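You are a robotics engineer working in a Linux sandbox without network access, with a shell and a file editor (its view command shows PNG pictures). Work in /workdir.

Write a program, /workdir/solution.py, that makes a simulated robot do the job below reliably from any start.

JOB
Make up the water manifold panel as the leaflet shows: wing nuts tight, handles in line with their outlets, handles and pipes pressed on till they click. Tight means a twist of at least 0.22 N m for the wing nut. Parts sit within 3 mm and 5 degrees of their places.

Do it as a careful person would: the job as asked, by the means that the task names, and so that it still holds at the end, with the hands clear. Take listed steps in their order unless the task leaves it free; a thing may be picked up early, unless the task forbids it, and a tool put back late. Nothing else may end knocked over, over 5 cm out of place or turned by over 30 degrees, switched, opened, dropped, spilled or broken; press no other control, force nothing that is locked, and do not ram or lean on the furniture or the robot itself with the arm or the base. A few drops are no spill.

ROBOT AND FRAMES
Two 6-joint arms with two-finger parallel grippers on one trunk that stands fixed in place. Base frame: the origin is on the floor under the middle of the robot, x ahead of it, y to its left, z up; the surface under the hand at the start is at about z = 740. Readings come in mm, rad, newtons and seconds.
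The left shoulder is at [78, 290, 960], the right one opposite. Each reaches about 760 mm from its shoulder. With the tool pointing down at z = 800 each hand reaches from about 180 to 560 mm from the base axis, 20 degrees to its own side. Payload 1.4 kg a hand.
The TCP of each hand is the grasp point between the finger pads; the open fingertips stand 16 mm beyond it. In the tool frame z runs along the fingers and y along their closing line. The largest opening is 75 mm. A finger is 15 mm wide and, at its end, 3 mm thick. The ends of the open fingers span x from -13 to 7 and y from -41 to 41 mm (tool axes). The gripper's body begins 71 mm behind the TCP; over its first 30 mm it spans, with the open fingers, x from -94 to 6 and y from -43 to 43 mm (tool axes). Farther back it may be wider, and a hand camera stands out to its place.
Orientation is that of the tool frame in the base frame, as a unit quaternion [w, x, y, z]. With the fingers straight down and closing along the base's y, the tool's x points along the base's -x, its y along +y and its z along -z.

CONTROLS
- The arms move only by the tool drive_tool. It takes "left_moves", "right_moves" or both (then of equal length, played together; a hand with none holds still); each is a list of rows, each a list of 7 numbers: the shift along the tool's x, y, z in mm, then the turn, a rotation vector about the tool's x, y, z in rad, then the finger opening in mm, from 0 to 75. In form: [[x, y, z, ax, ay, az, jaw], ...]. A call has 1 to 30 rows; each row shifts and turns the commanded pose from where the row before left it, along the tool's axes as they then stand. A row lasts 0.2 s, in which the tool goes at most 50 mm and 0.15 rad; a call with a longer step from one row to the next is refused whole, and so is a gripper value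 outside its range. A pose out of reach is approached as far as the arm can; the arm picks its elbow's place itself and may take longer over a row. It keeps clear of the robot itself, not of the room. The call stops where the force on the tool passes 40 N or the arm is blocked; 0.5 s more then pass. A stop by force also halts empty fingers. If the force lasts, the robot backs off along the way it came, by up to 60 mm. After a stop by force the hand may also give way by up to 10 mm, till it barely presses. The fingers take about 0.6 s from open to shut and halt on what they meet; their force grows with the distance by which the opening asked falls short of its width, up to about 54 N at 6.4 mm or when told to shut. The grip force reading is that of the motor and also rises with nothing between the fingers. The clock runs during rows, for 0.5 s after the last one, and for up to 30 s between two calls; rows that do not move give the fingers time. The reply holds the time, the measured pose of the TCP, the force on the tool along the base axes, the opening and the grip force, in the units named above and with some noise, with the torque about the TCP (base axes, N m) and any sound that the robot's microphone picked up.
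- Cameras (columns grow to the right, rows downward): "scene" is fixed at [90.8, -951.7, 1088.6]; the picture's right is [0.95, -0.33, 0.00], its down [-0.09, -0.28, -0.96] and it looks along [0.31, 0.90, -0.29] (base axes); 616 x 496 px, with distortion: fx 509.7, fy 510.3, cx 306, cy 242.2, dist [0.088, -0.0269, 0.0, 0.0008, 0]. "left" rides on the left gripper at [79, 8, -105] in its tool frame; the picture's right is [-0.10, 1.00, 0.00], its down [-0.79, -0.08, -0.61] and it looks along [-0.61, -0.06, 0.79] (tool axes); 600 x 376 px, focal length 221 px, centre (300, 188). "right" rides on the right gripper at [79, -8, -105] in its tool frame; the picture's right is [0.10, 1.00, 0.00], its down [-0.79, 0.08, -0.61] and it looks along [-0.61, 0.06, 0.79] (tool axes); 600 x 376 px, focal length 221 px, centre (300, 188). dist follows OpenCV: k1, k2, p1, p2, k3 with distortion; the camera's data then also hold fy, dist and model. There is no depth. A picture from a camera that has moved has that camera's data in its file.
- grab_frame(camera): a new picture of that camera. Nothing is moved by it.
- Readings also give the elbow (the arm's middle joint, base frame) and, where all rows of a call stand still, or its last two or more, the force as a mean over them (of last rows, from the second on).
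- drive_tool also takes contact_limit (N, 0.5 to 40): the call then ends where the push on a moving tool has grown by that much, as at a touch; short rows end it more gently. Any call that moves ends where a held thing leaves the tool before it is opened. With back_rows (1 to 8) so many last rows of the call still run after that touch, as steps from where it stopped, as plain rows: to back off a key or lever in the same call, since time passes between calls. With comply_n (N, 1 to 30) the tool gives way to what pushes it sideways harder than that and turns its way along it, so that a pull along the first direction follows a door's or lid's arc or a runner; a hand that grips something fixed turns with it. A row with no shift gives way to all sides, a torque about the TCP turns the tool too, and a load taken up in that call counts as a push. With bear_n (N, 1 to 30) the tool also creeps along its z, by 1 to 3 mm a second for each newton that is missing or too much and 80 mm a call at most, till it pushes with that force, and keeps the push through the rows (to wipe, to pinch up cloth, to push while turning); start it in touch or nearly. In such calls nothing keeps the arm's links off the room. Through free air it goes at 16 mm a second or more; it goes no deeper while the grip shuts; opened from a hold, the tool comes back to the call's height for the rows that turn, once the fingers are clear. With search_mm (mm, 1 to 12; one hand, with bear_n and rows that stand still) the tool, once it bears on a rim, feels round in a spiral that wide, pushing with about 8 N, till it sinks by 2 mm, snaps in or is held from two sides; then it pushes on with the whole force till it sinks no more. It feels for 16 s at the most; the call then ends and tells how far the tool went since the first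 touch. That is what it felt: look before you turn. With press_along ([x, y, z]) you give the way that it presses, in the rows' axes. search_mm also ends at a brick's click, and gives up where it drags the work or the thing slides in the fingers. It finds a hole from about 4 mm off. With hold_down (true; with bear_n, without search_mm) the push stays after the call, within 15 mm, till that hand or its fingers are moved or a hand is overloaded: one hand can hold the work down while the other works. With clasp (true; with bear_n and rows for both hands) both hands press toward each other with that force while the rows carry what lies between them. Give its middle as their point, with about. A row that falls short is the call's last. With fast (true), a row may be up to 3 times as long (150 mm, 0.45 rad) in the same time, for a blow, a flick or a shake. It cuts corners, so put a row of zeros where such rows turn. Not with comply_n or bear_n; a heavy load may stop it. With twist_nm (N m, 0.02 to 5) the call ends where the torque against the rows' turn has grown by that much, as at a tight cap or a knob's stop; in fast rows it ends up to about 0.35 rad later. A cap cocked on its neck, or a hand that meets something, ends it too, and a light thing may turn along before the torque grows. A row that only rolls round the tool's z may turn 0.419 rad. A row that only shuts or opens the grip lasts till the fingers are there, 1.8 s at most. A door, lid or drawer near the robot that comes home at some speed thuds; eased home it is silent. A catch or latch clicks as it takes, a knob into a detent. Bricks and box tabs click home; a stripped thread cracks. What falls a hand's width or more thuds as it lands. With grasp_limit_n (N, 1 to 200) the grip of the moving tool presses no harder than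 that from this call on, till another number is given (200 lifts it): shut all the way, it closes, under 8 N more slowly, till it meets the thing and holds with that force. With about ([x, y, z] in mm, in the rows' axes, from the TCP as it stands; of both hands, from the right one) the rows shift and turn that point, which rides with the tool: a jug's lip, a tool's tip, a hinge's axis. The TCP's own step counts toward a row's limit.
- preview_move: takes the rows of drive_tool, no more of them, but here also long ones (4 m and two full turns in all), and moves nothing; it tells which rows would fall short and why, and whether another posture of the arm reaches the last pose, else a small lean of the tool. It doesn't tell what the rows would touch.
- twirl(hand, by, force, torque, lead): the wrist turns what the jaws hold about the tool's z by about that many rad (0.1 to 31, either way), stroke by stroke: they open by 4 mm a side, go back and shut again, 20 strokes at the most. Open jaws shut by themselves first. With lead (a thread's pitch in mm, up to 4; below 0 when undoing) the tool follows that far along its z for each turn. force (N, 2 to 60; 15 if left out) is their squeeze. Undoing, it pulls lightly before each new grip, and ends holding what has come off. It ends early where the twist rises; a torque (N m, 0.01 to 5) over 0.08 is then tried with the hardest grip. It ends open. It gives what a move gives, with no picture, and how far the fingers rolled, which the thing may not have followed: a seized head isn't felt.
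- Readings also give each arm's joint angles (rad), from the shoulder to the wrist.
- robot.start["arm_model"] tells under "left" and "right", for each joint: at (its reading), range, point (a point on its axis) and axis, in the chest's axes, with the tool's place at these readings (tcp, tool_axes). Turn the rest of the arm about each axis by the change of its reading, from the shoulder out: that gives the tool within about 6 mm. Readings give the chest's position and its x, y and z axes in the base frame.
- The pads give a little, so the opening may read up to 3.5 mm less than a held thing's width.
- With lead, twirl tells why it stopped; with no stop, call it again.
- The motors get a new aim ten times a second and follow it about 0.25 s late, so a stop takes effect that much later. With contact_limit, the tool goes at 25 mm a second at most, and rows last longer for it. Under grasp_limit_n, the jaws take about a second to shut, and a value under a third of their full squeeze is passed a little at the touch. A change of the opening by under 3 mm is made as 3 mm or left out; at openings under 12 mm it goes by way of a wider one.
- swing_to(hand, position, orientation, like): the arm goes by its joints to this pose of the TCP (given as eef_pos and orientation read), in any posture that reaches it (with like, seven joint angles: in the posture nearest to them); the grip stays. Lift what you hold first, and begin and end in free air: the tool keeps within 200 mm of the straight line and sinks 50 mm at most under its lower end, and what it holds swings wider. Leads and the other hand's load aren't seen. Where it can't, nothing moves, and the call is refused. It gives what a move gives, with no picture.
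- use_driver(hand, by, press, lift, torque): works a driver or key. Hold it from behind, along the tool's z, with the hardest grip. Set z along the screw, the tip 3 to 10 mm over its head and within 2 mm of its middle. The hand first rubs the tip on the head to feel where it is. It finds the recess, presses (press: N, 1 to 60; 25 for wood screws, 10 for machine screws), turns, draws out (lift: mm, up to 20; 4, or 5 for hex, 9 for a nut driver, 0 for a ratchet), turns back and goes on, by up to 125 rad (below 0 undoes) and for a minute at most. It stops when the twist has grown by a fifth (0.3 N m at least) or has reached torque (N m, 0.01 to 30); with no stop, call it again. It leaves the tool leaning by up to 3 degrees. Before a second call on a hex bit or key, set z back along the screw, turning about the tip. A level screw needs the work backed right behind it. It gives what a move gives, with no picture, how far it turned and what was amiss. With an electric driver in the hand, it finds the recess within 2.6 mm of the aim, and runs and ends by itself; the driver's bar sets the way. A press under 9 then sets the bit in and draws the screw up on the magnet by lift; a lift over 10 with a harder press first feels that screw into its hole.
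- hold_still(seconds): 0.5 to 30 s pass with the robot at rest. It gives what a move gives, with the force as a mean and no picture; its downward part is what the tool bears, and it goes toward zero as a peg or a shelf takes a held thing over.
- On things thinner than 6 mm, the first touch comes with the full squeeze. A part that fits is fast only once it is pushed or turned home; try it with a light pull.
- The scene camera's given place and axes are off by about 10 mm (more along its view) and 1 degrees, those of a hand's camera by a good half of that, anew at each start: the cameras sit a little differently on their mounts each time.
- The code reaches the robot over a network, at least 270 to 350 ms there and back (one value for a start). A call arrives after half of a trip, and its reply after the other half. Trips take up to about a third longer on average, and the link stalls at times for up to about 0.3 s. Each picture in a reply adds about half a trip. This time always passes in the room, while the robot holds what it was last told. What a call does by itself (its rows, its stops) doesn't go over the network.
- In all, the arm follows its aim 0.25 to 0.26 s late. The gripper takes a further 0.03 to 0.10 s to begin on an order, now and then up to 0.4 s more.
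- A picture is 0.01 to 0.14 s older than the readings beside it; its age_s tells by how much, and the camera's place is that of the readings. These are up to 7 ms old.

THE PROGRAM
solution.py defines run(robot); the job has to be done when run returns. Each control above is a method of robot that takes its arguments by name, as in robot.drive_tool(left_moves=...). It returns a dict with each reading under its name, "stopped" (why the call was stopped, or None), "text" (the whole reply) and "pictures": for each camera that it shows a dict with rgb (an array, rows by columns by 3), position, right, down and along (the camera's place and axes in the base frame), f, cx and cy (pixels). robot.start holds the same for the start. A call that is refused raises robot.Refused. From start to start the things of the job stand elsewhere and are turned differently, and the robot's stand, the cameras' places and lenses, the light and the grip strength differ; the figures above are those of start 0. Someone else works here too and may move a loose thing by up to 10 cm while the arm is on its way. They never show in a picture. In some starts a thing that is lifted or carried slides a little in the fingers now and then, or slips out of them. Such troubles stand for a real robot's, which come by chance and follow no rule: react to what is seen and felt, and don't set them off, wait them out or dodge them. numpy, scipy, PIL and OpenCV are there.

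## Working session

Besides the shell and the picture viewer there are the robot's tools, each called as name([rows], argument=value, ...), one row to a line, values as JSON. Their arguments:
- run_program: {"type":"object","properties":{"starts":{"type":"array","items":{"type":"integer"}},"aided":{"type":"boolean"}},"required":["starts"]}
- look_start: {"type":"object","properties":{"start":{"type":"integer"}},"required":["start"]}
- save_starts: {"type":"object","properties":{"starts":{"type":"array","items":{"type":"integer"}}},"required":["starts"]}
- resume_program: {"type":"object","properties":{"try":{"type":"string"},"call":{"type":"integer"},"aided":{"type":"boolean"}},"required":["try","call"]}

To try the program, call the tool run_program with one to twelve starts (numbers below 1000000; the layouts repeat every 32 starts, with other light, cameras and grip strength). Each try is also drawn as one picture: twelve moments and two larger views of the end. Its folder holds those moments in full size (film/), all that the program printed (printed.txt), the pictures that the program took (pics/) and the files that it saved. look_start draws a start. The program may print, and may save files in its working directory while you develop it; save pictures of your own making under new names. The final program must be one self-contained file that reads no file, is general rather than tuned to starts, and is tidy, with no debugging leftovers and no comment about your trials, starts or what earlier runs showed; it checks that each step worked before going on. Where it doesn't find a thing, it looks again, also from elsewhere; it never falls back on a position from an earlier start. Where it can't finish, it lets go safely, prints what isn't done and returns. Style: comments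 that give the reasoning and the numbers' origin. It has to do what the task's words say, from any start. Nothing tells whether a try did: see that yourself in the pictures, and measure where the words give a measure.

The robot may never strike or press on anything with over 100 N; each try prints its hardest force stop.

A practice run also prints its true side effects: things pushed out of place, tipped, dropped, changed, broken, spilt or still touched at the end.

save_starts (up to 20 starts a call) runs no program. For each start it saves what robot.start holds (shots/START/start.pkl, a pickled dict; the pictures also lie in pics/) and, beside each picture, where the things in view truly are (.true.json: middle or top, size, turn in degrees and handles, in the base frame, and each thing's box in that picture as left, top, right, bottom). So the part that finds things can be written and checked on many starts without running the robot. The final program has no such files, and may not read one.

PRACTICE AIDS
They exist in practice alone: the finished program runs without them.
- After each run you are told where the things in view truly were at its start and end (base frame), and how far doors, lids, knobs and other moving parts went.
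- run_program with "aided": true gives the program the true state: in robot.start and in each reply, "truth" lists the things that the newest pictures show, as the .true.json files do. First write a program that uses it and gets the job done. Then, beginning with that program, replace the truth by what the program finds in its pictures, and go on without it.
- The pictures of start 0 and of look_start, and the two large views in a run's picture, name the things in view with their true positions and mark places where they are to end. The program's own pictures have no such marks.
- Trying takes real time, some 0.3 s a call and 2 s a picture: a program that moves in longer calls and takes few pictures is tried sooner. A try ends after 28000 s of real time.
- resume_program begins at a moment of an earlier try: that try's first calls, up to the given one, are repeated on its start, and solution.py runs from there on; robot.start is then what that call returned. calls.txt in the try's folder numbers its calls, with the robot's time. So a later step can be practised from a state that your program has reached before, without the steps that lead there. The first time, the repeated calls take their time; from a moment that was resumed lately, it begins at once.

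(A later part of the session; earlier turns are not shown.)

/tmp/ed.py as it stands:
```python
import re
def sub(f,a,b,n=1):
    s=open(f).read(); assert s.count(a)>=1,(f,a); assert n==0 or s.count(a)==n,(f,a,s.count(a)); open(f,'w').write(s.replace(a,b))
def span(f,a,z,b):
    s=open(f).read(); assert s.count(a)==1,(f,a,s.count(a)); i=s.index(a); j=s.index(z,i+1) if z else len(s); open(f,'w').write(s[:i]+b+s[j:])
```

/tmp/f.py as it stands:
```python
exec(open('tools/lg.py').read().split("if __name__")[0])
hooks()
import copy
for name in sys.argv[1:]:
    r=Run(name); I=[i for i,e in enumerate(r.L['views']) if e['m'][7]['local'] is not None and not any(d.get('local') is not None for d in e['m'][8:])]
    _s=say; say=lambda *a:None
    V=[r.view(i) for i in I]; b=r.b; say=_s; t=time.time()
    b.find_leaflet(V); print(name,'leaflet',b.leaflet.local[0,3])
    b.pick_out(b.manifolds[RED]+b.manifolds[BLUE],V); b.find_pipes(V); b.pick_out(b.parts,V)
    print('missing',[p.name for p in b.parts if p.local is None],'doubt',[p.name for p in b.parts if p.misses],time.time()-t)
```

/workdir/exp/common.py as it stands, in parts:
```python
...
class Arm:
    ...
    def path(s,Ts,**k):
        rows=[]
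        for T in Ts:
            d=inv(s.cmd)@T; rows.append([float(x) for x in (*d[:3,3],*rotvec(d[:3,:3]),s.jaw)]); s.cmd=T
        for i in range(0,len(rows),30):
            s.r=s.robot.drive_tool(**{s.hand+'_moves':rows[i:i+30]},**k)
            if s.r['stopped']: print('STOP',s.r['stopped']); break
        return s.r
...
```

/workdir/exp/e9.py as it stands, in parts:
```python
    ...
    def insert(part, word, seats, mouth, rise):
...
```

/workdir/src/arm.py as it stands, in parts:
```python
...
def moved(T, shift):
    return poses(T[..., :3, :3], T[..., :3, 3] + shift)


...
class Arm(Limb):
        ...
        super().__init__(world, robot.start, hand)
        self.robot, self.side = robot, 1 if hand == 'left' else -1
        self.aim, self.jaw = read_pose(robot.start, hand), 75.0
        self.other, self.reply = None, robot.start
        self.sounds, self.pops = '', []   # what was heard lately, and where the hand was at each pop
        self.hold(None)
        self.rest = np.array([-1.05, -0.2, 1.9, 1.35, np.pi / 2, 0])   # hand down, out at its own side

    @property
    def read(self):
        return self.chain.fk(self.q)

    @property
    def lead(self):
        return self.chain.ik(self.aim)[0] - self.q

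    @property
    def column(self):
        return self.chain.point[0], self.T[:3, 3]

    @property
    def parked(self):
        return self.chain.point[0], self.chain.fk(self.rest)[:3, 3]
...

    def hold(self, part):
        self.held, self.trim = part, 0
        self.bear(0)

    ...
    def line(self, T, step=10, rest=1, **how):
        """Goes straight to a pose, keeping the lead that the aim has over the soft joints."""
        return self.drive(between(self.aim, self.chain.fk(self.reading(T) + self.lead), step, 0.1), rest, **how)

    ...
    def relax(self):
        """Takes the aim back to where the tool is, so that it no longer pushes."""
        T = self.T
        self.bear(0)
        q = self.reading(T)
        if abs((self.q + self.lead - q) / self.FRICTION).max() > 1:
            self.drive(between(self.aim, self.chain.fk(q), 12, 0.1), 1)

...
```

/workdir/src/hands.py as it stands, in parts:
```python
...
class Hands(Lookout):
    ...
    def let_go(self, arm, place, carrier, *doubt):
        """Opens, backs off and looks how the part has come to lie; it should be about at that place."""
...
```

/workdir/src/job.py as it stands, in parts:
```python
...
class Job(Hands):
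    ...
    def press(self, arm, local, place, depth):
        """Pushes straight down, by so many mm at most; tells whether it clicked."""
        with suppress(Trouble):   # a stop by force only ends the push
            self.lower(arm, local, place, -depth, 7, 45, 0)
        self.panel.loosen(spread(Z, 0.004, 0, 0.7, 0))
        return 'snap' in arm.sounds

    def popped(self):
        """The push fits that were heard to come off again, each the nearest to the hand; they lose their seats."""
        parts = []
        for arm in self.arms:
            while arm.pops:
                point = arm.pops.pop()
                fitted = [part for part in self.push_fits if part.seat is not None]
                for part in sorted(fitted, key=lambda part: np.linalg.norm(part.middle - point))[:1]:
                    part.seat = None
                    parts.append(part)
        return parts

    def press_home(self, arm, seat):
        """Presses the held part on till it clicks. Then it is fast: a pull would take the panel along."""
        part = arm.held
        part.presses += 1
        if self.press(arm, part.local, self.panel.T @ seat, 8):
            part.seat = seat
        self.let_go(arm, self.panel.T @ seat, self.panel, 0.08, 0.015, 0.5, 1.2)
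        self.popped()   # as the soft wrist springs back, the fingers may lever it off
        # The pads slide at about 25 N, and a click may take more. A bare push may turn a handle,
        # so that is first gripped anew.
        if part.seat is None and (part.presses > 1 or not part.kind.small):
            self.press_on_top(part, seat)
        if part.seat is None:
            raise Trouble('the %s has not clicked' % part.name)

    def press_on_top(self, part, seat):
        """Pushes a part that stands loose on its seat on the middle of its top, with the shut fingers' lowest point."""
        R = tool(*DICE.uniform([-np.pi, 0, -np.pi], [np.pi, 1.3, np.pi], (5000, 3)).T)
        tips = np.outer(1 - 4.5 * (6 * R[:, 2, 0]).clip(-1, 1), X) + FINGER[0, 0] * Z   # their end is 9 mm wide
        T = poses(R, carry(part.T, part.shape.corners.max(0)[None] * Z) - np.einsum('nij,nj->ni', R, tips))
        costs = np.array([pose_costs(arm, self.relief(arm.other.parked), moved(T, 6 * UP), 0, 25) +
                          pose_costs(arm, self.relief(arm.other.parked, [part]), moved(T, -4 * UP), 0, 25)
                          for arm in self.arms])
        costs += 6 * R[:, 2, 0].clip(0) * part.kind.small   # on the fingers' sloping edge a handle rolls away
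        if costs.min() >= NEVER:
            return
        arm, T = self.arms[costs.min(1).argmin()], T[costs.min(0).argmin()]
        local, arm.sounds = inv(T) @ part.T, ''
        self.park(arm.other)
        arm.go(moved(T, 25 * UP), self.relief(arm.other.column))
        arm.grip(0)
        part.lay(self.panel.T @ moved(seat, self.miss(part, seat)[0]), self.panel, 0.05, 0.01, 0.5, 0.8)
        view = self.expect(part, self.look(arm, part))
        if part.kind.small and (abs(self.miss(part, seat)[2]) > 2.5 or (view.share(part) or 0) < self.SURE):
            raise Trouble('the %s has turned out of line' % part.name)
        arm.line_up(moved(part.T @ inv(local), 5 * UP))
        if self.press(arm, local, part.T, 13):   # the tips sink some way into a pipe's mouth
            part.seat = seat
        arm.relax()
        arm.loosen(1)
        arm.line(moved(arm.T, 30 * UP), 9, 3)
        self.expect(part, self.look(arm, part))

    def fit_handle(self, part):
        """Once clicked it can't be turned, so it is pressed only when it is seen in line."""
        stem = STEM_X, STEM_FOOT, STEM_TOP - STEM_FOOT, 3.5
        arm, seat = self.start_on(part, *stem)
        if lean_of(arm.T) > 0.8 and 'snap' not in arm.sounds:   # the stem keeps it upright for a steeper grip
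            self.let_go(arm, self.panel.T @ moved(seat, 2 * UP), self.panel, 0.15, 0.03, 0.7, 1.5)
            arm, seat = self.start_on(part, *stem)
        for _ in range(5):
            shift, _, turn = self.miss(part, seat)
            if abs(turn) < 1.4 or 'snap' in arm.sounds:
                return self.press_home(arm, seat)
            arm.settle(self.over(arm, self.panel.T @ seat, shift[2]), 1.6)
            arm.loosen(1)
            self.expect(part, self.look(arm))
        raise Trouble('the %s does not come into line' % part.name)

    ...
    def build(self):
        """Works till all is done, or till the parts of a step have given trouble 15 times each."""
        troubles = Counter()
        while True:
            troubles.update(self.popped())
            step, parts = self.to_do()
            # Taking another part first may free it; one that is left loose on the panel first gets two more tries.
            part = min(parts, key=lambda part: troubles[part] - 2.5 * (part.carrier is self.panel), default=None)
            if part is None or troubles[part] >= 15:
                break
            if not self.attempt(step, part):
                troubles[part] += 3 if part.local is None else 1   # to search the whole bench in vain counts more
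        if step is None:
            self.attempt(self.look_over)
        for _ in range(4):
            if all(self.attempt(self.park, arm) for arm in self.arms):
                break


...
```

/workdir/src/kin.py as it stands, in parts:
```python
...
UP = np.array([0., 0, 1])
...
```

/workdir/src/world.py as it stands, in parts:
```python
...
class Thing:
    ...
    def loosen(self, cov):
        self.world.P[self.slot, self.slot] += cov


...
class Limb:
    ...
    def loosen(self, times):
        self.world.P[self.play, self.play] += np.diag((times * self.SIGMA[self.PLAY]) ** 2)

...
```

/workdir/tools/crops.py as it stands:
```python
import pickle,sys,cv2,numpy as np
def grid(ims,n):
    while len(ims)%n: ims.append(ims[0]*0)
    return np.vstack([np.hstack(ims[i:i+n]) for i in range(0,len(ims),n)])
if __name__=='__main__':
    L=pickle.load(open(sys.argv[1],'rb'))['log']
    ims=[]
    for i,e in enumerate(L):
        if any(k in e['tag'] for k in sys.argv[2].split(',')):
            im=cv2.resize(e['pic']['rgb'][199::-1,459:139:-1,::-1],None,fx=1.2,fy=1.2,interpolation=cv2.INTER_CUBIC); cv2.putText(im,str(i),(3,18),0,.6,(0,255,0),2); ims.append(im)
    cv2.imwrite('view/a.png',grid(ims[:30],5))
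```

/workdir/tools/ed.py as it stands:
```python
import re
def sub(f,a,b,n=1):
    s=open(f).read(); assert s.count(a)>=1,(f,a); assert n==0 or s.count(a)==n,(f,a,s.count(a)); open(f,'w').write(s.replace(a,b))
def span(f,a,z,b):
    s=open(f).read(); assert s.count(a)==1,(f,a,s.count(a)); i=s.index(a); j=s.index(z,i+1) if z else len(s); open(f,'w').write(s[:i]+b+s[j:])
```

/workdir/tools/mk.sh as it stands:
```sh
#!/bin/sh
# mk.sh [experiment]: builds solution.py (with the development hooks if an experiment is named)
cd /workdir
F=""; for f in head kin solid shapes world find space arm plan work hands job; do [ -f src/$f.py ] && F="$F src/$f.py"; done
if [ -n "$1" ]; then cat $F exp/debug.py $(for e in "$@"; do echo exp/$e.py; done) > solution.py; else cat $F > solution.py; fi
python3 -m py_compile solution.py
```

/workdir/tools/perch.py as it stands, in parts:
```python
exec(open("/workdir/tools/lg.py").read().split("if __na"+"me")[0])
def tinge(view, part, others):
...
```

```bash
cd /workdir; cp bak/ctx20b/arm.py src/arm.py 2>/dev/null || cp bak/ctx20b/src/arm.py src/arm.py; python3 - <<'EOF'
import sys; sys.path.insert(0,'/workdir/tools')
from ed import sub, span
sub('src/arm.py', '''    def hold(self, part):
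''', '''    @property
    def clicked(self):
        """Whether a push fit was heard to snap home, and not to pop off again."""
        return self.sounds.rfind('snap') > self.sounds.rfind('pop')

    def hold(self, part):
''')
s=open('src/job.py').read()
a=s.index('    def popped(self):'); z=s.index('    def press_home(')
s=s[:a]+s[z:]
open('src/job.py','w').write(s)
sub('src/job.py', '''            troubles.update(self.popped())
''', '')
sub('src/job.py', '''        if self.press(arm, part.local, self.panel.T @ seat, 8):
            part.seat = seat
        self.let_go(arm, self.panel.T @ seat, self.panel, 0.08, 0.015, 0.5, 1.2)
        self.popped()   # as the soft wrist springs back, the fingers may lever it off
''', '''        self.press(arm, part.local, self.panel.T @ seat, 8)
        try:
            self.let_go(arm, self.panel.T @ seat, self.panel, 0.08, 0.015, 0.5, 1.2)
        finally:   # only now, since the fingers may lever it off again as the soft wrist springs back
            part.seat = seat if arm.clicked else None
''')
sub('src/job.py', '''        """Pushes straight down, by so many mm at most; tells whether it clicked."""
''', '''        """Pushes straight down till it clicks, by so many mm at most."""
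''')
sub('src/job.py', '''        return 'snap' in arm.sounds
''', '')
sub('src/job.py', '''        if self.press(arm, local, part.T, 13):   # the tips sink some way into a pipe's mouth
            part.seat = seat
        arm.relax()
        arm.loosen(1)
        arm.line(moved(arm.T, 30 * UP), 9, 3)
''', '''        self.press(arm, local, part.T, 13)   # the tips sink some way into a pipe's mouth
        arm.relax()
        arm.loosen(1)
        arm.line(moved(arm.T, 30 * UP), 9, 3)
        part.seat = seat if arm.clicked else None
''')
for f in 'src/job.py','src/hands.py':
    s=open(f).read().replace("'snap' not in arm.sounds","not arm.clicked").replace("'snap' in arm.sounds","arm.clicked"); open(f,'w').write(s)
EOF
grep -n "snap\|clicked\|sounds" src/*.py; for f in src/*.py; do diff -q $f bak/ctx20b/$(basename $f); done; ls bak/ctx20b
```

```text
src/arm.py:64:        self.other, self.reply, self.sounds = None, robot.start, ''
src/arm.py:89:    def clicked(self):
src/arm.py:90:        """Whether a push fit was heard to snap home, and not to pop off again."""
src/arm.py:91:        return self.sounds.rfind('snap') > self.sounds.rfind('pop')
src/arm.py:108:        self.sounds += str(reply.get('heard', ''))
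src/arm.py:289:        self.sounds += str(reply.get('heard', ''))
src/hands.py:188:        while height() > goal and not arm.clicked:
src/hands.py:205:        part, arm.sounds = arm.held, ''
src/hands.py:213:            if arm.clicked:
src/job.py:246:            part.seat = seat if arm.clicked else None
src/job.py:252:            raise Trouble('the %s has not clicked' % part.name)
src/job.py:266:        local, arm.sounds = inv(T) @ part.T, ''
src/job.py:279:        part.seat = seat if arm.clicked else None
src/job.py:283:        """Once clicked it can't be turned, so it is pressed only when it is seen in line."""
src/job.py:286:        if lean_of(arm.T) > 0.8 and not arm.clicked:   # the stem keeps it upright for a steeper grip
src/job.py:291:            if abs(turn) < 1.4 or arm.clicked:
src/job.py:305:        """A last look from two sides. What has clicked can't be taken off again, so a miss is only reported."""
Files src/arm.py and bak/ctx20b/arm.py differ
Files src/find.py and bak/ctx20b/find.py differ
Files src/hands.py and bak/ctx20b/hands.py differ
Files src/job.py and bak/ctx20b/job.py differ
Files src/work.py and bak/ctx20b/work.py differ
arm.py
find.py
hands.py
head.py
job.py
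kin.py
plan.py
shapes.py
solid.py
space.py
work.py
world.py
```

```bash
cd /workdir; mkdir -p bak/ctx21a; cp src/*.py bak/ctx21a/; rm -f STOP; sh tools/mk.sh full; python3 -m pyflakes solution.py 2>/dev/null | head
```

```text
(no output)
```

run_program(starts=[66,68,69,70,72,82,83,119], aided=true)

```text
start 66: the program ran to its end; ended at 3127 s after 1402 calls; force stops 0; side effects: none; picture: runs/038_start66/film.png
truly, at the start (base frame, mm): manifold panel middle [379.0, -256.0, 796.0], turned -91.0 degrees; hot manifold middle [464.0, -526.0, 779.0], turned 0.0 degrees; clamp bar middle [501.0, -437.0, 760.0], turned -95.0 degrees; cold manifold middle [423.0, -34.0, 779.0], turned -1.0 degrees; clamp bar middle [321.0, 75.0, 760.0], turned -1.0 degrees; wing nut middle [218.0, -296.0, 761.0], turned -60.0 degrees; red valve handle middle [218.0, -224.0, 763.0], turned 19.0 degrees; red pipe stub middle [500.0, -602.0, 799.0], turned -91.0 degrees; red valve handle middle [336.0, -425.0, 763.0], turned 127.0 degrees; red pipe stub middle [440.0, -602.0, 799.0], turned -91.0 degrees; red valve handle middle [313.0, -491.0, 763.0], turned 18.0 degrees; red pipe stub middle [380.0, -601.0, 799.0], turned -91.0 degrees; wing nut middle [267.0, 113.0, 761.0], turned 58.0 degrees; blue valve handle middle [262.0, -79.0, 763.0], turned 100.0 degrees; blue pipe stub middle [508.0, 88.0, 799.0], turned -91.0 degrees; blue valve handle middle [254.0, -19.0, 763.0], turned -91.0 degrees
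truly, at the end (base frame, mm): manifold panel middle [380.0, -256.0, 796.0], turned -91.0 degrees; hot manifold middle [446.0, -250.0, 803.0], turned -91.0 degrees; clamp bar middle [378.0, -348.0, 818.0], turned -91.0 degrees; cold manifold middle [314.0, -248.0, 803.0], turned 89.0 degrees; clamp bar middle [380.0, -163.0, 818.0], turned -91.0 degrees; wing nut middle [381.0, -164.0, 834.0], turned -22.0 degrees; red valve handle middle [448.0, -206.0, 820.0], turned -91.0 degrees; red pipe stub middle [489.0, -207.0, 854.0], turned 179.0 degrees; red valve handle middle [447.0, -256.0, 820.0], turned -91.0 degrees; red pipe stub middle [488.0, -257.0, 854.0], turned -45.0 degrees; red valve handle middle [447.0, -306.0, 820.0], turned 89.0 degrees; red pipe stub middle [488.0, -307.0, 854.0], turned 147.0 degrees; wing nut middle [379.0, -348.0, 834.0], turned 89.0 degrees; blue valve handle middle [313.0, -254.0, 820.0], turned 89.0 degrees; blue pipe stub middle [271.0, -304.0, 854.0], turned -18.0 degrees; blue valve handle middle [312.0, -304.0, 820.0], turned -91.0 degrees
0 troubles: The panel is made up.

start 68: the program ran to its end; ended at 3204 s after 1456 calls; force stops 0; side effects: none; picture: runs/038_start68/film.png
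truly, at the start (base frame, mm): manifold panel middle [484.0, -126.0, 796.0], turned -89.0 degrees; hot manifold middle [530.0, -348.0, 779.0], turned -179.0 degrees; clamp bar middle [429.0, -458.0, 760.0], turned 1.0 degrees; cold manifold middle [521.0, 97.0, 779.0], turned 1.0 degrees; clamp bar middle [416.0, 202.0, 760.0], turned 1.0 degrees; wing nut middle [492.0, -508.0, 764.0], turned -163.0 degrees; red valve handle middle [661.0, -144.0, 754.0], turned -119.0 degrees; red pipe stub middle [616.0, -469.0, 799.0], turned -89.0 degrees; red valve handle middle [361.0, -364.0, 763.0], turned -89.0 degrees; red pipe stub middle [556.0, -470.0, 799.0], turned -89.0 degrees; red valve handle middle [326.0, -423.0, 763.0], turned 134.0 degrees; red pipe stub middle [496.0, -471.0, 799.0], turned -89.0 degrees; wing nut middle [353.0, 226.0, 764.0], turned -89.0 degrees; blue valve handle middle [321.0, -175.0, 763.0], turned -85.0 degrees; blue pipe stub middle [603.0, 221.0, 799.0], turned -89.0 degrees; blue valve handle middle [329.0, -41.0, 763.0], turned -7.0 degrees
truly, at the end (base frame, mm): manifold panel middle [485.0, -126.0, 796.0], turned -89.0 degrees; hot manifold middle [551.0, -117.0, 803.0], turned -89.0 degrees; clamp bar middle [487.0, -217.0, 818.0], turned 89.0 degrees; cold manifold middle [420.0, -120.0, 803.0], turned 91.0 degrees; clamp bar middle [483.0, -34.0, 818.0], turned 92.0 degrees; wing nut middle [487.0, -217.0, 834.0], turned -133.0 degrees; red valve handle middle [552.0, -73.0, 820.0], turned -89.0 degrees; red pipe stub middle [593.0, -73.0, 854.0], turned -47.0 degrees; red valve handle middle [553.0, -173.0, 820.0], turned -89.0 degrees; red pipe stub middle [593.0, -123.0, 854.0], turned -32.0 degrees; red valve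 handle middle [552.0, -123.0, 820.0], turned 91.0 degrees; red pipe stub middle [594.0, -173.0, 854.0], turned -45.0 degrees; wing nut middle [484.0, -34.0, 834.0], turned 178.0 degrees; blue valve handle middle [419.0, -176.0, 820.0], turned -89.0 degrees; blue pipe stub middle [378.0, -177.0, 854.0], turned -130.0 degrees; blue valve handle middle [419.0, -126.0, 820.0], turned -89.0 degrees
1 troubles: the clamp bar slipped out of the fingers; The panel is made up.

start 69: the program ran to its end; ended at 3166 s after 1405 calls; force stops 0; side effects: none; picture: runs/038_start69/film.png
truly, at the start (base frame, mm): manifold panel middle [509.0, -185.0, 796.0], turned 96.0 degrees; hot manifold middle [534.0, -398.0, 779.0], turned -178.0 degrees; clamp bar middle [484.0, -560.0, 760.0], turned 92.0 degrees; cold manifold middle [522.0, 47.0, 779.0], turned 2.0 degrees; clamp bar middle [416.0, 151.0, 760.0], turned 2.0 degrees; wing nut middle [360.0, -510.0, 761.0], turned -45.0 degrees; red valve handle middle [364.0, -360.0, 763.0], turned -88.0 degrees; red pipe stub middle [622.0, -518.0, 799.0], turned -88.0 degrees; red valve handle middle [417.0, -504.0, 763.0], turned 106.0 degrees; red pipe stub middle [562.0, -520.0, 799.0], turned -88.0 degrees; red valve handle middle [304.0, -365.0, 748.0], turned 104.0 degrees; red pipe stub middle [502.0, -521.0, 799.0], turned -88.0 degrees; wing nut middle [352.0, 175.0, 764.0], turned -88.0 degrees; blue valve handle middle [379.0, 6.0, 763.0], turned 6.0 degrees; blue pipe stub middle [603.0, 172.0, 799.0], turned -88.0 degrees; blue valve handle middle [329.0, -212.0, 763.0], turned 23.0 degrees
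truly, at the end (base frame, mm): manifold panel middle [509.0, -184.0, 796.0], turned 96.0 degrees; hot manifold middle [444.0, -197.0, 803.0], turned 96.0 degrees; clamp bar middle [500.0, -92.0, 818.0], turned 96.0 degrees; cold manifold middle [575.0, -185.0, 803.0], turned -84.0 degrees; clamp bar middle [518.0, -276.0, 818.0], turned -85.0 degrees; wing nut middle [499.0, -92.0, 834.0], turned 7.0 degrees; red valve handle middle [442.0, -191.0, 820.0], turned -84.0 degrees; red pipe stub middle [401.0, -195.0, 854.0], turned -74.0 degrees; red valve handle middle [447.0, -241.0, 820.0], turned 96.0 degrees; red pipe stub middle [396.0, -145.0, 854.0], turned -176.0 degrees; red valve handle middle [437.0, -141.0, 820.0], turned -84.0 degrees; red pipe stub middle [406.0, -245.0, 854.0], turned -41.0 degrees; wing nut middle [518.0, -275.0, 834.0], turned -137.0 degrees; blue valve handle middle [580.0, -228.0, 820.0], turned -84.0 degrees; blue pipe stub middle [611.0, -125.0, 854.0], turned -176.0 degrees; blue valve handle middle [570.0, -129.0, 820.0], turned 96.0 degrees
4 troubles: I find no way to grip the clamp bar and put it in place; the clamp bar is not right on its seat; the clamp bar is not right on its seat; I find no way to grip the clamp bar and put it in place; The panel is made up.

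start 70: the program ran to its end; ended at 3190 s after 1454 calls; force stops 0; side effects: none; picture: runs/038_start70/film.png
truly, at the start (base frame, mm): manifold panel middle [391.0, -104.0, 796.0], turned -88.0 degrees; hot manifold middle [441.0, -325.0, 779.0], turned -178.0 degrees; clamp bar middle [342.0, -436.0, 760.0], turned 2.0 degrees; cold manifold middle [424.0, 120.0, 779.0], turned 2.0 degrees; clamp bar middle [252.0, 237.0, 760.0], turned 58.0 degrees; wing nut middle [301.0, -487.0, 761.0], turned -138.0 degrees; red valve handle middle [472.0, -480.0, 763.0], turned -73.0 degrees; red pipe stub middle [530.0, -444.0, 799.0], turned -88.0 degrees; red valve handle middle [209.0, -175.0, 749.0], turned -157.0 degrees; red pipe stub middle [470.0, -447.0, 799.0], turned -88.0 degrees; red valve handle middle [222.0, -409.0, 748.0], turned -173.0 degrees; red pipe stub middle [410.0, -449.0, 799.0], turned -88.0 degrees; wing nut middle [481.0, 211.0, 761.0], turned -165.0 degrees; blue valve handle middle [201.0, -131.0, 748.0], turned -97.0 degrees; blue pipe stub middle [503.0, 245.0, 799.0], turned -88.0 degrees; blue valve handle middle [224.0, 126.0, 763.0], turned 10.0 degrees
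truly, at the end (base frame, mm): manifold panel middle [390.0, -103.0, 796.0], turned -88.0 degrees; hot manifold middle [456.0, -93.0, 803.0], turned -88.0 degrees; clamp bar middle [393.0, -195.0, 818.0], turned 92.0 degrees; cold manifold middle [325.0, -100.0, 803.0], turned 92.0 degrees; clamp bar middle [387.0, -10.0, 818.0], turned 92.0 degrees; wing nut middle [387.0, -11.0, 834.0], turned -62.0 degrees; red valve handle middle [459.0, -149.0, 820.0], turned 92.0 degrees; red pipe stub middle [497.0, -48.0, 854.0], turned -102.0 degrees; red valve handle middle [458.0, -99.0, 820.0], turned 91.0 degrees; red pipe stub middle [499.0, -98.0, 854.0], turned -60.0 degrees; red valve handle middle [456.0, -49.0, 820.0], turned 92.0 degrees; red pipe stub middle [500.0, -148.0, 854.0], turned 122.0 degrees; wing nut middle [393.0, -194.0, 834.0], turned -4.0 degrees; blue valve handle middle [325.0, -156.0, 820.0], turned 92.0 degrees; blue pipe stub middle [284.0, -157.0, 854.0], turned 180.0 degrees; blue valve handle middle [324.0, -106.0, 820.0], turned -88.0 degrees
1 troubles: the blue pipe is not where I thought; The panel is made up.

start 72: the program ran to its end; ended at 4202 s after 1905 calls; force stops 0; side effects: none; picture: runs/038_start72/film.png
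truly, at the start (base frame, mm): manifold panel middle [547.0, -95.0, 796.0], turned -89.0 degrees; hot manifold middle [592.0, -317.0, 779.0], turned -179.0 degrees; clamp bar middle [491.0, -426.0, 760.0], turned 1.0 degrees; cold manifold middle [584.0, 128.0, 779.0], turned 1.0 degrees; clamp bar middle [479.0, 234.0, 760.0], turned 1.0 degrees; wing nut middle [561.0, -402.0, 761.0], turned 171.0 degrees; red valve handle middle [406.0, -319.0, 763.0], turned -78.0 degrees; red pipe stub middle [678.0, -438.0, 799.0], turned -89.0 degrees; red valve handle middle [358.0, -360.0, 748.0], turned 149.0 degrees; red pipe stub middle [618.0, -439.0, 799.0], turned -89.0 degrees; red valve handle middle [357.0, -202.0, 749.0], turned 33.0 degrees; red pipe stub middle [558.0, -440.0, 799.0], turned -89.0 degrees; wing nut middle [416.0, 257.0, 764.0], turned -89.0 degrees; blue valve handle middle [389.0, 31.0, 763.0], turned -172.0 degrees; blue pipe stub middle [666.0, 252.0, 799.0], turned -89.0 degrees; blue valve handle middle [415.0, 137.0, 763.0], turned -89.0 degrees
truly, at the end (base frame, mm): manifold panel middle [551.0, -93.0, 796.0], turned -89.0 degrees; hot manifold middle [618.0, -87.0, 803.0], turned -89.0 degrees; clamp bar middle [552.0, -185.0, 818.0], turned 92.0 degrees; cold manifold middle [486.0, -87.0, 803.0], turned 91.0 degrees; clamp bar middle [551.0, -2.0, 818.0], turned 91.0 degrees; wing nut middle [552.0, -185.0, 834.0], turned -54.0 degrees; red valve handle middle [619.0, -143.0, 820.0], turned -88.0 degrees; red pipe stub middle [659.0, -42.0, 854.0], turned -39.0 degrees; red valve handle middle [618.0, -43.0, 820.0], turned 91.0 degrees; red pipe stub middle [660.0, -92.0, 854.0], turned -36.0 degrees; red valve handle middle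 [619.0, -93.0, 820.0], turned 96.0 degrees; red pipe stub middle [660.0, -142.0, 854.0], turned -25.0 degrees; wing nut middle [550.0, -1.0, 834.0], turned 177.0 degrees; blue valve handle middle [485.0, -143.0, 820.0], turned 90.0 degrees; blue pipe stub middle [444.0, -144.0, 854.0], turned -132.0 degrees; blue valve handle middle [484.0, -43.0, 820.0], turned -90.0 degrees
3 troubles: the clamp bar is not where I thought; the wing nut slipped out of the fingers; the red handle has not clicked; The panel is made up.

start 82: the program ran to its end; ended at 3245 s after 1503 calls; force stops 0; side effects: none; picture: runs/038_start82/film.png
truly, at the start (base frame, mm): manifold panel middle [440.0, -190.0, 796.0], turned -90.0 degrees; hot manifold middle [481.0, -413.0, 779.0], turned 180.0 degrees; clamp bar middle [378.0, -520.0, 760.0], turned 0.0 degrees; cold manifold middle [481.0, 33.0, 779.0], turned 0.0 degrees; clamp bar middle [378.0, 140.0, 760.0], turned 0.0 degrees; wing nut middle [262.0, -553.0, 748.0], turned -132.0 degrees; red valve handle middle [312.0, -406.0, 763.0], turned 114.0 degrees; red pipe stub middle [565.0, -535.0, 799.0], turned -90.0 degrees; red valve handle middle [338.0, -522.0, 763.0], turned -39.0 degrees; red pipe stub middle [505.0, -535.0, 799.0], turned -90.0 degrees; red valve handle middle [290.0, -472.0, 763.0], turned -93.0 degrees; red pipe stub middle [445.0, -535.0, 799.0], turned -90.0 degrees; wing nut middle [315.0, 165.0, 764.0], turned -90.0 degrees; blue valve handle middle [614.0, -134.0, 758.0], turned 90.0 degrees; blue pipe stub middle [565.0, 155.0, 799.0], turned -90.0 degrees; blue valve handle middle [563.0, 190.0, 763.0], turned -110.0 degrees
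truly, at the end (base frame, mm): manifold panel middle [440.0, -190.0, 796.0], turned -90.0 degrees; hot manifold middle [506.0, -183.0, 803.0], turned -90.0 degrees; clamp bar middle [439.0, -282.0, 818.0], turned 90.0 degrees; cold manifold middle [374.0, -183.0, 803.0], turned 90.0 degrees; clamp bar middle [439.0, -97.0, 818.0], turned -90.0 degrees; wing nut middle [440.0, -98.0, 834.0], turned -15.0 degrees; red valve handle middle [507.0, -189.0, 820.0], turned 90.0 degrees; red pipe stub middle [548.0, -139.0, 854.0], turned -40.0 degrees; red valve handle middle [507.0, -239.0, 820.0], turned -90.0 degrees; red pipe stub middle [548.0, -239.0, 854.0], turned 74.0 degrees; red valve handle middle [507.0, -139.0, 820.0], turned -91.0 degrees; red pipe stub middle [548.0, -189.0, 854.0], turned -61.0 degrees; wing nut middle [440.0, -282.0, 834.0], turned 120.0 degrees; blue valve handle middle [373.0, -189.0, 820.0], turned 90.0 degrees; blue pipe stub middle [332.0, -189.0, 854.0], turned -101.0 degrees; blue valve handle middle [373.0, -139.0, 820.0], turned -90.0 degrees
6 troubles: I find no way to grip the blue handle and put it in place; the clamp bar is not where I thought; the clamp bar has turned in the fingers too far to be put in place; the blue pipe lies otherwise than I planned for; the blue pipe lies otherwise than I planned for; the blue pipe has turned in the fingers too far to be put in place; The panel is made up.

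start 83: the program ran to its end; ended at 3110 s after 1437 calls; force stops 0; side effects: none; picture: runs/038_start83/film.png
truly, at the start (base frame, mm): manifold panel middle [443.0, -30.0, 796.0], turned -93.0 degrees; hot manifold middle [531.0, -263.0, 779.0], turned 180.0 degrees; clamp bar middle [428.0, -370.0, 760.0], turned 0.0 degrees; cold manifold middle [531.0, 183.0, 779.0], turned 0.0 degrees; clamp bar middle [428.0, 290.0, 760.0], turned 0.0 degrees; wing nut middle [329.0, -422.0, 761.0], turned 10.0 degrees; red valve handle middle [328.0, -319.0, 763.0], turned -111.0 degrees; red pipe stub middle [615.0, -385.0, 799.0], turned -90.0 degrees; red valve handle middle [315.0, -263.0, 748.0], turned 102.0 degrees; red pipe stub middle [555.0, -385.0, 799.0], turned -90.0 degrees; red valve handle middle [529.0, -342.0, 763.0], turned -96.0 degrees; red pipe stub middle [495.0, -385.0, 799.0], turned -90.0 degrees; wing nut middle [365.0, 315.0, 764.0], turned -90.0 degrees; blue valve handle middle [345.0, 192.0, 763.0], turned -178.0 degrees; blue pipe stub middle [615.0, 305.0, 799.0], turned -90.0 degrees; blue valve handle middle [337.0, 259.0, 763.0], turned -160.0 degrees
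truly, at the end (base frame, mm): manifold panel middle [443.0, -29.0, 796.0], turned -93.0 degrees; hot manifold middle [509.0, -28.0, 803.0], turned -93.0 degrees; clamp bar middle [438.0, -121.0, 818.0], turned -93.0 degrees; cold manifold middle [378.0, -19.0, 803.0], turned 87.0 degrees; clamp bar middle [447.0, 63.0, 818.0], turned 87.0 degrees; wing nut middle [438.0, -121.0, 834.0], turned 9.0 degrees; red valve handle middle [510.0, -34.0, 820.0], turned -94.0 degrees; red pipe stub middle [553.0, 14.0, 854.0], turned -35.0 degrees; red valve handle middle [512.0, 16.0, 820.0], turned 87.0 degrees; red pipe stub middle [551.0, -36.0, 854.0], turned -49.0 degrees; red valve handle middle [507.0, -84.0, 820.0], turned -93.0 degrees; red pipe stub middle [548.0, -86.0, 854.0], turned -49.0 degrees; wing nut middle [448.0, 63.0, 834.0], turned 87.0 degrees; blue valve handle middle [379.0, 25.0, 820.0], turned -93.0 degrees; blue pipe stub middle [333.0, -73.0, 854.0], turned -139.0 degrees; blue valve handle middle [377.0, -25.0, 820.0], turned -93.0 degrees
2 troubles: the clamp bar is not right on its seat; the red handle lies otherwise than I planned for; The panel is made up.

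start 119: the program ran to its end; ended at 3443 s after 1585 calls; force stops 0; side effects: none; picture: runs/038_start119/film.png
truly, at the start (base frame, mm): manifold panel middle [548.0, -95.0, 796.0], turned -90.0 degrees; hot manifold middle [590.0, -317.0, 779.0], turned -180.0 degrees; clamp bar middle [488.0, -426.0, 760.0], turned 0.0 degrees; cold manifold middle [587.0, 128.0, 779.0], turned 0.0 degrees; clamp bar middle [483.0, 234.0, 760.0], turned 0.0 degrees; wing nut middle [405.0, -443.0, 761.0], turned 152.0 degrees; red valve handle middle [425.0, -263.0, 763.0], turned 126.0 degrees; red pipe stub middle [675.0, -439.0, 799.0], turned -90.0 degrees; red valve handle middle [421.0, -331.0, 763.0], turned -90.0 degrees; red pipe stub middle [615.0, -440.0, 799.0], turned -90.0 degrees; red valve handle middle [408.0, -374.0, 763.0], turned 143.0 degrees; red pipe stub middle [555.0, -440.0, 799.0], turned -90.0 degrees; wing nut middle [412.0, 147.0, 761.0], turned 130.0 degrees; blue valve handle middle [357.0, 227.0, 748.0], turned -1.0 degrees; blue pipe stub middle [670.0, 251.0, 799.0], turned -90.0 degrees; blue valve handle middle [383.0, 17.0, 763.0], turned 1.0 degrees
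truly, at the end (base frame, mm): manifold panel middle [550.0, -94.0, 796.0], turned -90.0 degrees; hot manifold middle [615.0, -88.0, 803.0], turned -90.0 degrees; clamp bar middle [550.0, -187.0, 818.0], turned 90.0 degrees; cold manifold middle [484.0, -88.0, 803.0], turned 90.0 degrees; clamp bar middle [549.0, -2.0, 818.0], turned 89.0 degrees; wing nut middle [550.0, -186.0, 834.0], turned 81.0 degrees; red valve handle middle [616.0, -94.0, 820.0], turned 91.0 degrees; red pipe stub middle [657.0, -44.0, 854.0], turned -41.0 degrees; red valve handle middle [616.0, -44.0, 820.0], turned -90.0 degrees; red pipe stub middle [657.0, -94.0, 854.0], turned -26.0 degrees; red valve handle middle [617.0, -144.0, 820.0], turned 90.0 degrees; red pipe stub middle [658.0, -144.0, 854.0], turned -29.0 degrees; wing nut middle [550.0, -2.0, 834.0], turned -29.0 degrees; blue valve handle middle [483.0, -94.0, 820.0], turned -90.0 degrees; blue pipe stub middle [442.0, -144.0, 854.0], turned -139.0 degrees; blue valve handle middle [483.0, -144.0, 820.0], turned -90.0 degrees
1 troubles: the red handle has not clicked; The panel is made up.
```

```bash
cd /workdir; n=$(grep -n "has not clicked" runs/038_start72/trace.txt | head -1 | cut -d: -f1); sed -n "$((n-50)),$((n+75))p" runs/038_start72/trace.txt | cut -c1-175
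```

```text
[1199 3120s]  settle r [ 0.2  0.4 -1.   0.1 -0.   0. ] lead [ 0. -1. -2.  4.  2. -1.]
[1200 3124s]  down [ 1.3 -0.9 10.3] t0.4 y0.2 push 0 F [2.4, 0.8, 2.0] 
[1201 3130s]  down [ 2.8 -0.8 10.6] t0.5 y-0.0 push 3 F [-9.8, -4.8, 2.6] 
[1202 3137s]  down [ 2.8 -0.8 10.1] t0.4 y0.0 push 6 F [-7.9, -2.8, 6.7] 
[1204 3145s]  down [ 1.  -0.2 17. ] t0.1 y-0.0 push 0 F [-6.5, -2.5, -1.8] 
[1206 3147s]  look 181 r pan 0.68 winnut 0.43 redhan 0.58 [ 1.7 -0.5 17.7] t0.2 y-0.2 true-est [-5.2 -1.3  2.3] yaw 2 tilt 6
[1207 3150s]  settle r [-0.3  0.5 -0.   0.1  0.1  0.1] lead [-0. -1.  2. -3.  2. -0.]
[1208 3154s]  down [ 1.6  1.7 10.5] t0.6 y-0.0 push 0 F [2.2, 1.5, 1.0] 
[1209 3160s]  down [ 3.1  1.2 10.2] t0.9 y0.0 push 0 F [-7.3, -2.2, 0.6] 
[1210 3166s]  down [ 2.8  0.1 10. ] t0.6 y-0.0 push 3 F [3.6, 0.8, 4.9] 
[1211 3173s]  down [ 2.5 -0.3  9.9] t0.8 y-0.1 push 6 F [-8.0, -3.5, 4.9] 
[1213 3180s]  down [ 1.1 -0.4 18. ] t0.4 y-0.1 push 0 F [-6.0, -2.6, -1.0] 
[1215 3182s]  look 182 r pan 0.68 winnut 0.37 redhan 0.54 [ 1.1 -0.8 18. ] t0.4 y-0.2 true-est [-5.6 -1.   2. ] yaw 2 tilt 6
[1216 3184s]  settle r [ 1.6  0.5  2.1  0.2 -0.5  0. ] lead [1. 2. 0. 7. 1. 1.]
[1217 3187s]  settle r [-1.9 -0.  -2.6 -0.1  0.5  0.2] lead [-1. -1. -4. -2.  3.  1.]
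[1218 3189s]  settle r [-0.2 -1.3 -1.5  0.1  0.4  0. ] lead [ 3. -3.  2. -4.  5.  1.]
[1219 3191s]  settle r [ 1.3  0.9  1.8  0.2 -0.2  0.1] lead [ 0. -0.  6. -0.  3.  2.]
[1220 3194s]  down [ 1.1 -1.1 11.9] t0.4 y-0.1 push 0 F [-8.1, -3.0, 0.9] 
[1221 3199s]  down [ 0.9 -1.3 10.9] t0.6 y-0.0 push 0 F [-1.3, 0.5, 1.0] 
[1222 3204s]  down [ 1.3 -2.3 10.2] t0.6 y-0.0 push 3 F [-3.4, -1.3, 3.3] 
[1223 3212s]  down [ 1.3 -2.8  9.8] t0.3 y-0.2 push 6 F [-9.1, -3.8, 8.4] 
[1225 3223s]  down [-0.4  0.1 15.9] t0.1 y0.1 push 0 F [-5.8, -2.0, -0.6] 
[1227 3226s]  look 183 r pan 0.70 winnut 0.38 redhan 0.48 [ 0.3 -0.2 16.5] t0.1 y-0.1 true-est [-4.8 -0.6  2.5] yaw 2 tilt 7
[1228 3229s]  settle r [-2.3  0.1 -2.1 -0.1  0.3  0.2] lead [ -1.   3. -12.   3.   2.   2.]
[1229 3231s]  settle r [-1.8 -0.4 -2.6 -0.1  0.3  0.2] lead [  0.   1. -10.   3.   3.   3.]
[1230 3233s]  settle r [ 1.3  0.4  1.2  0.2 -0.3  0.2] lead [1. 0. 2. 4. 3. 3.]
[1231 3236s]  settle r [ 1.2 -0.4  1.4  0.1 -0.1  0. ] lead [ 2. -0.  5. -2.  2.  2.]
[1232 3239s]  down [ 1.9  0.2 10.1] t0.1 y0.2 push 0 F [-6.0, -2.8, -0.3] 
[1233 3245s]  down [4.  0.2 9.2] t0.5 y0.1 push 0 F [-0.5, -0.4, 1.5] 
[1234 3252s]  down [3.7 0.6 9.4] t0.4 y0.1 push 3 F [-9.2, -3.0, 1.5] 
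[1235 3259s]  down [ 3.5 -0.1  8.8] t0.6 y0.1 push 6 F [-7.6, -3.5, 5.4] 
[1237 3266s]  down [-2.5 -2.2 13.2] t0.6 y-0.0 push 0 F [10.9, 3.8, -1.7] 
[1239 3268s]  look 184 r pan 0.68 winnut 0.40 redhan 0.47 [-3.  -0.9 10.8] t4.9 y0.2 true-est [-6.2 -0.9  5.2] yaw 3 tilt 7
[1240 3271s]  settle r [-2.6  0.3 -2.8  0.   0.5  0.6] lead [  0.   2. -10.   1.  10.   6.]
[1241 3274s]  settle r [-1.6 -0.6 -2.3 -0.   0.4  0.2] lead [ 1. -0. -5. -1.  5.  2.]
[1242 3276s]  settle r [-0.8 -0.6 -0.7 -0.   0.1  0.4] lead [ 2.  3. -9.  6.  6.  7.]
[1243 3279s]  down [-0.1  0.8  9. ] t0.3 y0.3 push 0 F [-6.2, -1.9, -0.5] 
[1244 3283s]  down [-1.1  1.8  6.9] t0.6 y0.3 push 0 F [6.8, 3.3, 2.0] 
[1247 3291s]  look 185 r pan 0.54 winnut 0.37 redhan 0.51 [0.2 0.9 7.9] t0.4 y0.2 true-est [-6.6 -0.6  4.1] yaw 3 tilt 1
[1248 3300s]  press [1.8 1.3 6.6] t0.9 y0.2 push 0 F [-0.11, -0.16, 4.33] 
[1249 3306s]  press [3.1 0.2 6.8] t0.6 y0.2 push 7 F [-5.51, -2.04, 6.95] 
[1250 3313s]  press [ 2.7 -0.2  6. ] t0.9 y-0.0 push 14 F [-4.71, -1.53, 14.35] 
[1251 3320s]  press [ 2.6 -0.6  4.9] t0.7 y-0.0 push 21 F [-3.76, -1.17, 20.46] 
[1252 3326s]  press [ 1.9 -0.9  3.7] t0.7 y-0.0 push 21 F [-6.1, -2.05, 22.66] 
[1253 3332s]  press [ 1.6 -1.9  2.8] t0.6 y-0.2 push 21 F [-4.27, -1.25, 22.95] 
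[1254 3338s]  press [ 0.9 -2.6 -2.3] t0.7 y-0.2 push 28 F [-4.53, -1.7, 25.42] 
[1255 3344s]  press [ 1.2 -3.4 -3.5] t1.0 y-0.5 push 28 F [-3.42, -0.18, 30.63] 
[1256 3349s]  press [ 1.3 -3.5 -4. ] t1.0 y-0.5 push 28 F [-6.35, -1.05, 31.82] 
[1257 3355s]  press [ 1.9 -4.  -4.1] t1.2 y-0.5 push 31 F [-12.35, -3.68, 33.5] 
[1262 3369s]  look 186 r pan 0.70 redhan 0.57 winnut 0.35 true-est [-0.5 -0.9  0.6] yaw 20 tilt 0
[1262 3369s] PRINT Trouble: the red handle has not clicked
[1262 3369s] STEP fit_handle red handle
[1264 3374s] ROUTE red handle [624. -82. 821.] tilt 0 cost 6.0 right w 16.0 d 10 lean [40. 40.] goal 0 [624. -82. 811.] 2s
[1268 3378s]  look 187 r pan 0.71 redhan 0.25 winnut 0.40 true-est [-0.3 -1.2  0.7] yaw 20 tilt 0
[1269 3380s]  settle r [-0.1  0.5  1.1 -0.  -0.2 -0.2] lead [-2.  4. -4.  4. -5. -3.]
[1271 3382s]  look 188 r pan 0.56 redhan 0.50 winnut 0.29 true-est [ 0.4 -1.4  0.4] yaw 20 tilt 0
[1272 3383s]  settle r [ 0.8  1.8  2.5  0.4 -0.1  0.3] lead [ 0.  3.  4. -1.  8. -0.]
[1273 3384s]  settle r [ 0.4  0.6  0.4  0.1 -0.  -0. ] lead [-0. -2.  5. -3.  0. -1.]
[1274 3387s]  grip [ 0.4  0.6  0.4  0.1 -0.  -0. ] 14.8
[1277 3393s]  look 189 r pan 0.68 winnut 0.36 redhan 0.57 true-est [-1.2 -1.1  3.1] yaw 3 tilt 3
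[1281 3400s]  look 190 r pan 0.72 winnut 0.36 redhan 0.55 [ 1.   1.  33.4] t0.3 y-0.1 true-est [-0.5 -0.8  2.6] yaw 5 tilt 2
[1282 3403s]  settle r [-2.7 -1.  -2.1 -0.3  0.5  0.1] lead [-0.  3. -9. -3.  1.  2.]
[1284 3405s]  look 191 r pan 0.69 winnut 0.28 redhan 0.59 [-2.4 -2.4 20.8] t0.5 y0.0 true-est [-0.2 -1.4  3.2] yaw 6 tilt 2
[1285 3408s]  settle r [-0.2  0.4  0.5 -0.1  0.2  0.1] lead [-1. -1.  6. -8.  0.  2.]
[1287 3410s]  look 192 r pan 0.65 winnut 0.36 redhan 0.52 [-0.1  0.8 16.9] t0.2 y0.2 true-est [-1.4 -0.6  3.1] yaw 6 tilt 2
[1288 3414s]  down [-0.3  0.9 11.1] t0.0 y0.2 push 0 F [-7.1, -2.7, -0.6] 
[1289 3417s]  down [ 0.7 -0.3  7.3] t0.3 y-0.0 push 0 F [4.9, 2.8, 1.2] 
[1291 3422s]  look 193 r pan 0.56 winnut 0.41 redhan 0.57 [0.9 0.  7. ] t0.2 y-0.0 true-est [-1.4 -0.9  3.1] yaw 6 tilt 1
[1292 3427s]  press [ 0.9 -0.2  3.1] t0.2 y0.0 push 0 F [-0.43, -0.25, 2.51] 
[1293 3434s]  press [ 1.1  1.1 -0.4] t0.4 y0.0 push 7 F [1.89, 0.28, 2.66] 
[1294 3440s]  press [ 1.   1.1 -2. ] t0.4 y-0.1 push 7 F [-3.75, -2.03, 6.07] 
[1295 3447s]  press [ 1.5  1.1 -2.3] t0.5 y-0.3 push 7 F [-4.59, -1.97, 7.94] 
[1296 3454s]  press [ 1.9 -0.6 -3.2] t0.7 y-0.5 push 14 F [-1.03, -0.14, 15.12] 
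[1297 3461s]  press [ 0.7 -2.6 -5.9] t0.8 y-0.7 push 21 F [-2.9, -0.78, 21.65] 
[1298 3468s]  press [ 0.6 -2.6 -6.9] t0.9 y-0.7 push 21 F [-6.46, -2.26, 23.77] 
[1299 3474s]  press [ 0.6 -3.2 -7.4] t1.0 y-0.8 push 21 F [-5.42, -1.17, 24.69] 
[1300 3481s]     9 {} [605.9, -104.7, 802.2] F [-3.1, 0.1, 26.89] M [0.13, -0.57, -0.1] o 14.8  ['heard: snap']
[1300 3481s]  press [  0.   -4.2 -12.4] t1.2 y-0.6 push 28 F [-3.1, 0.1, 26.89] snap
[1305 3496s]  look 194 r pan 0.62 redhan 0.62 winnut 0.32 true-est [ 0.5 -0.7 -0.9] yaw 5 tilt 0
[1305 3496s] MARK 09
[1305 3496s] STEP fit_handle red handle
[1305 3498s] ROUTE red handle [ 372. -355.  748.] tilt 88 cost 22.9 right w 18.4 d 10 lean [ 5. 10.] goal None [ 464. -291.  762.] 2s
[1309 3504s]  look 195 r pan 0.77 redhan 0.84 true-est [-1.8  2.3  0.4] yaw 58 tilt 89
[1310 3505s]  settle r [-1.  -0.3 -0.2 -0.2  0.2  0.1] lead [-1.  0. -2. -1. -5.  0.]
[1312 3507s]  look 196 r pan 0.82 redhan 0.86 true-est [-1.7  2.   0.4] yaw 58 tilt 89
[1313 3509s]  settle r [-1.2 -0.1 -0.  -0.1  0.1  0.1] lead [-1.  2. -4.  0. -3.  2.]
[1314 3510s]  grip [-1.2 -0.1 -0.  -0.1  0.1  0.1] 17.6
[1317 3515s]  look 197 r pan 0.76 redhan 0.83 true-est [-1.5  1.7  0.2] yaw 55 tilt 89
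[1321 3523s]  look 198 r pan 0.80 redpip 0.22 redpip 0.44 winnut 0.38 redhan 0.66 true-est [-1.3  1.3  1.1] yaw 69 tilt 88
[1322 3528s]  down [-0.6  0.8  0.3  0.3  0.   0. ] push 0 F [-6.1, 0.8, 0.6] snap
[1326 3534s]  look 199 r pan 0.76 redpip 0.34 redhan 0.41 redhan 0.21 redhan 0.59 winnut 0.23 true-est [-1.1  1.3 -0.4] yaw 0 tilt 87
[1330 3538s]  look 200 r pan 0.74 winnut 0.25 
[1334 3543s]  look 201 r  
[1334 3547s] ROUTE red handle [ 463. -300.  762.] tilt 88 cost 17.3 right w 40.0 d 10 lean [28. 42.] goal None [ 461. -288.  758.] 4s
[1338 3554s]  look 202 r pan 0.89 redhan 0.67 true-est [-1.1  0.4 -0.7] yaw 0 tilt 87
[1339 3556s]  settle r [-1.1 -0.3  0.2  0.1 -0.   0. ] lead [ 2.  3. -5.  1.  1.  3.]
[1341 3557s]  look 203 r pan 0.90 redhan 0.68 true-est [-1.   0.1 -0.7] yaw 0 tilt 87
[1342 3561s]  settle r [-0.9 -0.2 -0.9 -0.2  0.   0.2] lead [-0.  0. -3.  1. -4.  3.]
[1343 3563s]  grip [-0.9 -0.2 -0.9 -0.2  0.   0.2] 39.6
[1346 3568s]  look 204 r pan 0.88 redhan 0.60 true-est [-0.8 -0.1 -1. ] yaw 0 tilt 87
[1350 3576s]  look 205 r pan 0.72 colman 0.44 redhan 0.43 winnut 0.37 redhan 0.53 true-est [ 0.8 -1.   0.9] yaw 58 tilt 19
[1351 3579s]  down [-1.5  0.3 -1.4  0.1  0.3  0.2] push 0 F [0.1, 0.2, -0.7] snap
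[1355 3584s]  look 206 r pan 0.76 redhan 0.40 redhan 0.69 true-est [-3.4  1.8  0.9] yaw 57 tilt 0
[1355 3588s] ROUTE red handle [ 463. -290.  762.] tilt 0 cost 10.1 right w 16.0 d 12 lean [40. 40.] goal 0 [622. -33. 811.] 4s
[1359 3595s]  look 207 r pan 0.72 redhan 0.93 bluhan 0.43 true-est [-1.1  0.6  0.4] yaw 57 tilt 0
[1360 3597s]  settle r [-0.8 -1.1  0.2 -0.2 -0.2  0.1] lead [ 2.  4. -4. -0. -1.  6.]
[1362 3599s]  look 208 r pan 0.76 redhan 0.83 bluhan 0.13 true-est [-1.1  0.5  0.4] yaw 57 tilt 0
[1363 3601s]  settle r [-1.7 -0.8 -1.1 -0.2  0.2 -0.1] lead [ 1.  1. -6.  2. -4.  1.]
[1364 3602s]  settle r [-1.1  0.6 -1.2 -0.2  0.1  0.1] lead [-3.  0. -5.  4. -4. -0.]
[1365 3604s]  settle r [-1.8  0.2 -0.7 -0.2  0.1  0.1] lead [-1.  3. -7.  2. -4.  1.]
[1366 3605s]  settle r [-1.2  0.6 -0.5 -0.2  0.1 -0. ] lead [-3.  3. -5.  3. -4. -2.]
[1367 3606s]  grip [-1.2  0.6 -0.5 -0.2  0.1 -0. ] 15.2
[1370 3610s]  look 209 r pan 0.79 bluhan 0.40 redhan 0.88 true-est [-0.5  0.2 -0.6] yaw 57 tilt 0
[1374 3618s]  look 210 r pan 0.62 redhan 0.30 redhan 0.34 winnut 0.34 redhan 0.64 [ 0.2  1.4 37. ] t0.7 y0.3 true-est [ 0.2 -1.1 -0.9] yaw 1 tilt 2
[1375 3620s]  settle r [-2.  -2.2 -3.6 -0.2  0.8  0.1] lead [ 3. -2. -4. -7.  4.  1.]
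[1377 3623s]  look 211 r pan 0.70 redhan 0.41 redhan 0.42 winnut 0.45 redhan 0.67 [-3.  -0.5 16.9] t1.3 y0.5 true-est [ 0.6 -1.3  0.2] yaw 1 tilt 2
[1378 3625s]  settle r [-2.3 -0.6 -3.7 -0.2  0.3  0.1] lead [ -1.   7. -25.  11.  -1.   1.]
[1379 3627s]  settle r [ 0.1  0.5  0.1  0.1 -0.1  0.1] lead [ 0.  3. -7.  7.  2.  0.]
[1381 3630s]  look 212 r pan 0.74 redhan 0.30 redhan 0.43 winnut 0.37 redhan 0.56 [ 0.3 -0.2 17. ] t0.3 y-0.1 true-est [ 0.1 -1.7  0. ] yaw 0 tilt 3
[1382 3635s]  down [ 0.7  0.3 11.5] t0.3 y0.1 push 0 F [-10.9, -5.0, -0.9] 
[1383 3639s]  down [-0.1  0.2  6.8] t0.2 y0.1 push 0 F [7.1, 4.1, 0.6] 
[1386 3646s]  look 213 r pan 0.71 redhan 0.27 redhan 0.40 redhan 0.64 [0.1 0.3 6.4] t0.3 y-0.1 true-est [ 0.3 -1.2 -0.4] yaw 0 tilt 4
[1387 3655s]  press [-0.   0.2  1.3] t0.3 y-0.1 push 0 F [2.45, 1.21, 2.36] 
[1388 3662s]  press [ 0.4 -0.1  0.5] t0.3 y-0.1 push 0 F [-12.41, -5.88, 2.39] 
[1389 3669s]  press [ 1.3 -0.3  0.4] t0.2 y-0.1 push 7 F [-8.25, -3.92, 7.14] 
[1390 3676s]  press [ 1.4 -0.4 -0.4] t0.4 y-0.1 push 14 F [-7.59, -3.52, 14.15] 
```

```bash
cd /workdir; OMP_NUM_THREADS=1 python3 tools/lg.py 038_start72 "[186,187,188,190,192,193]" "z=5,crop=(240,80,370,190),n=3"
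```

```text
(no output)
```

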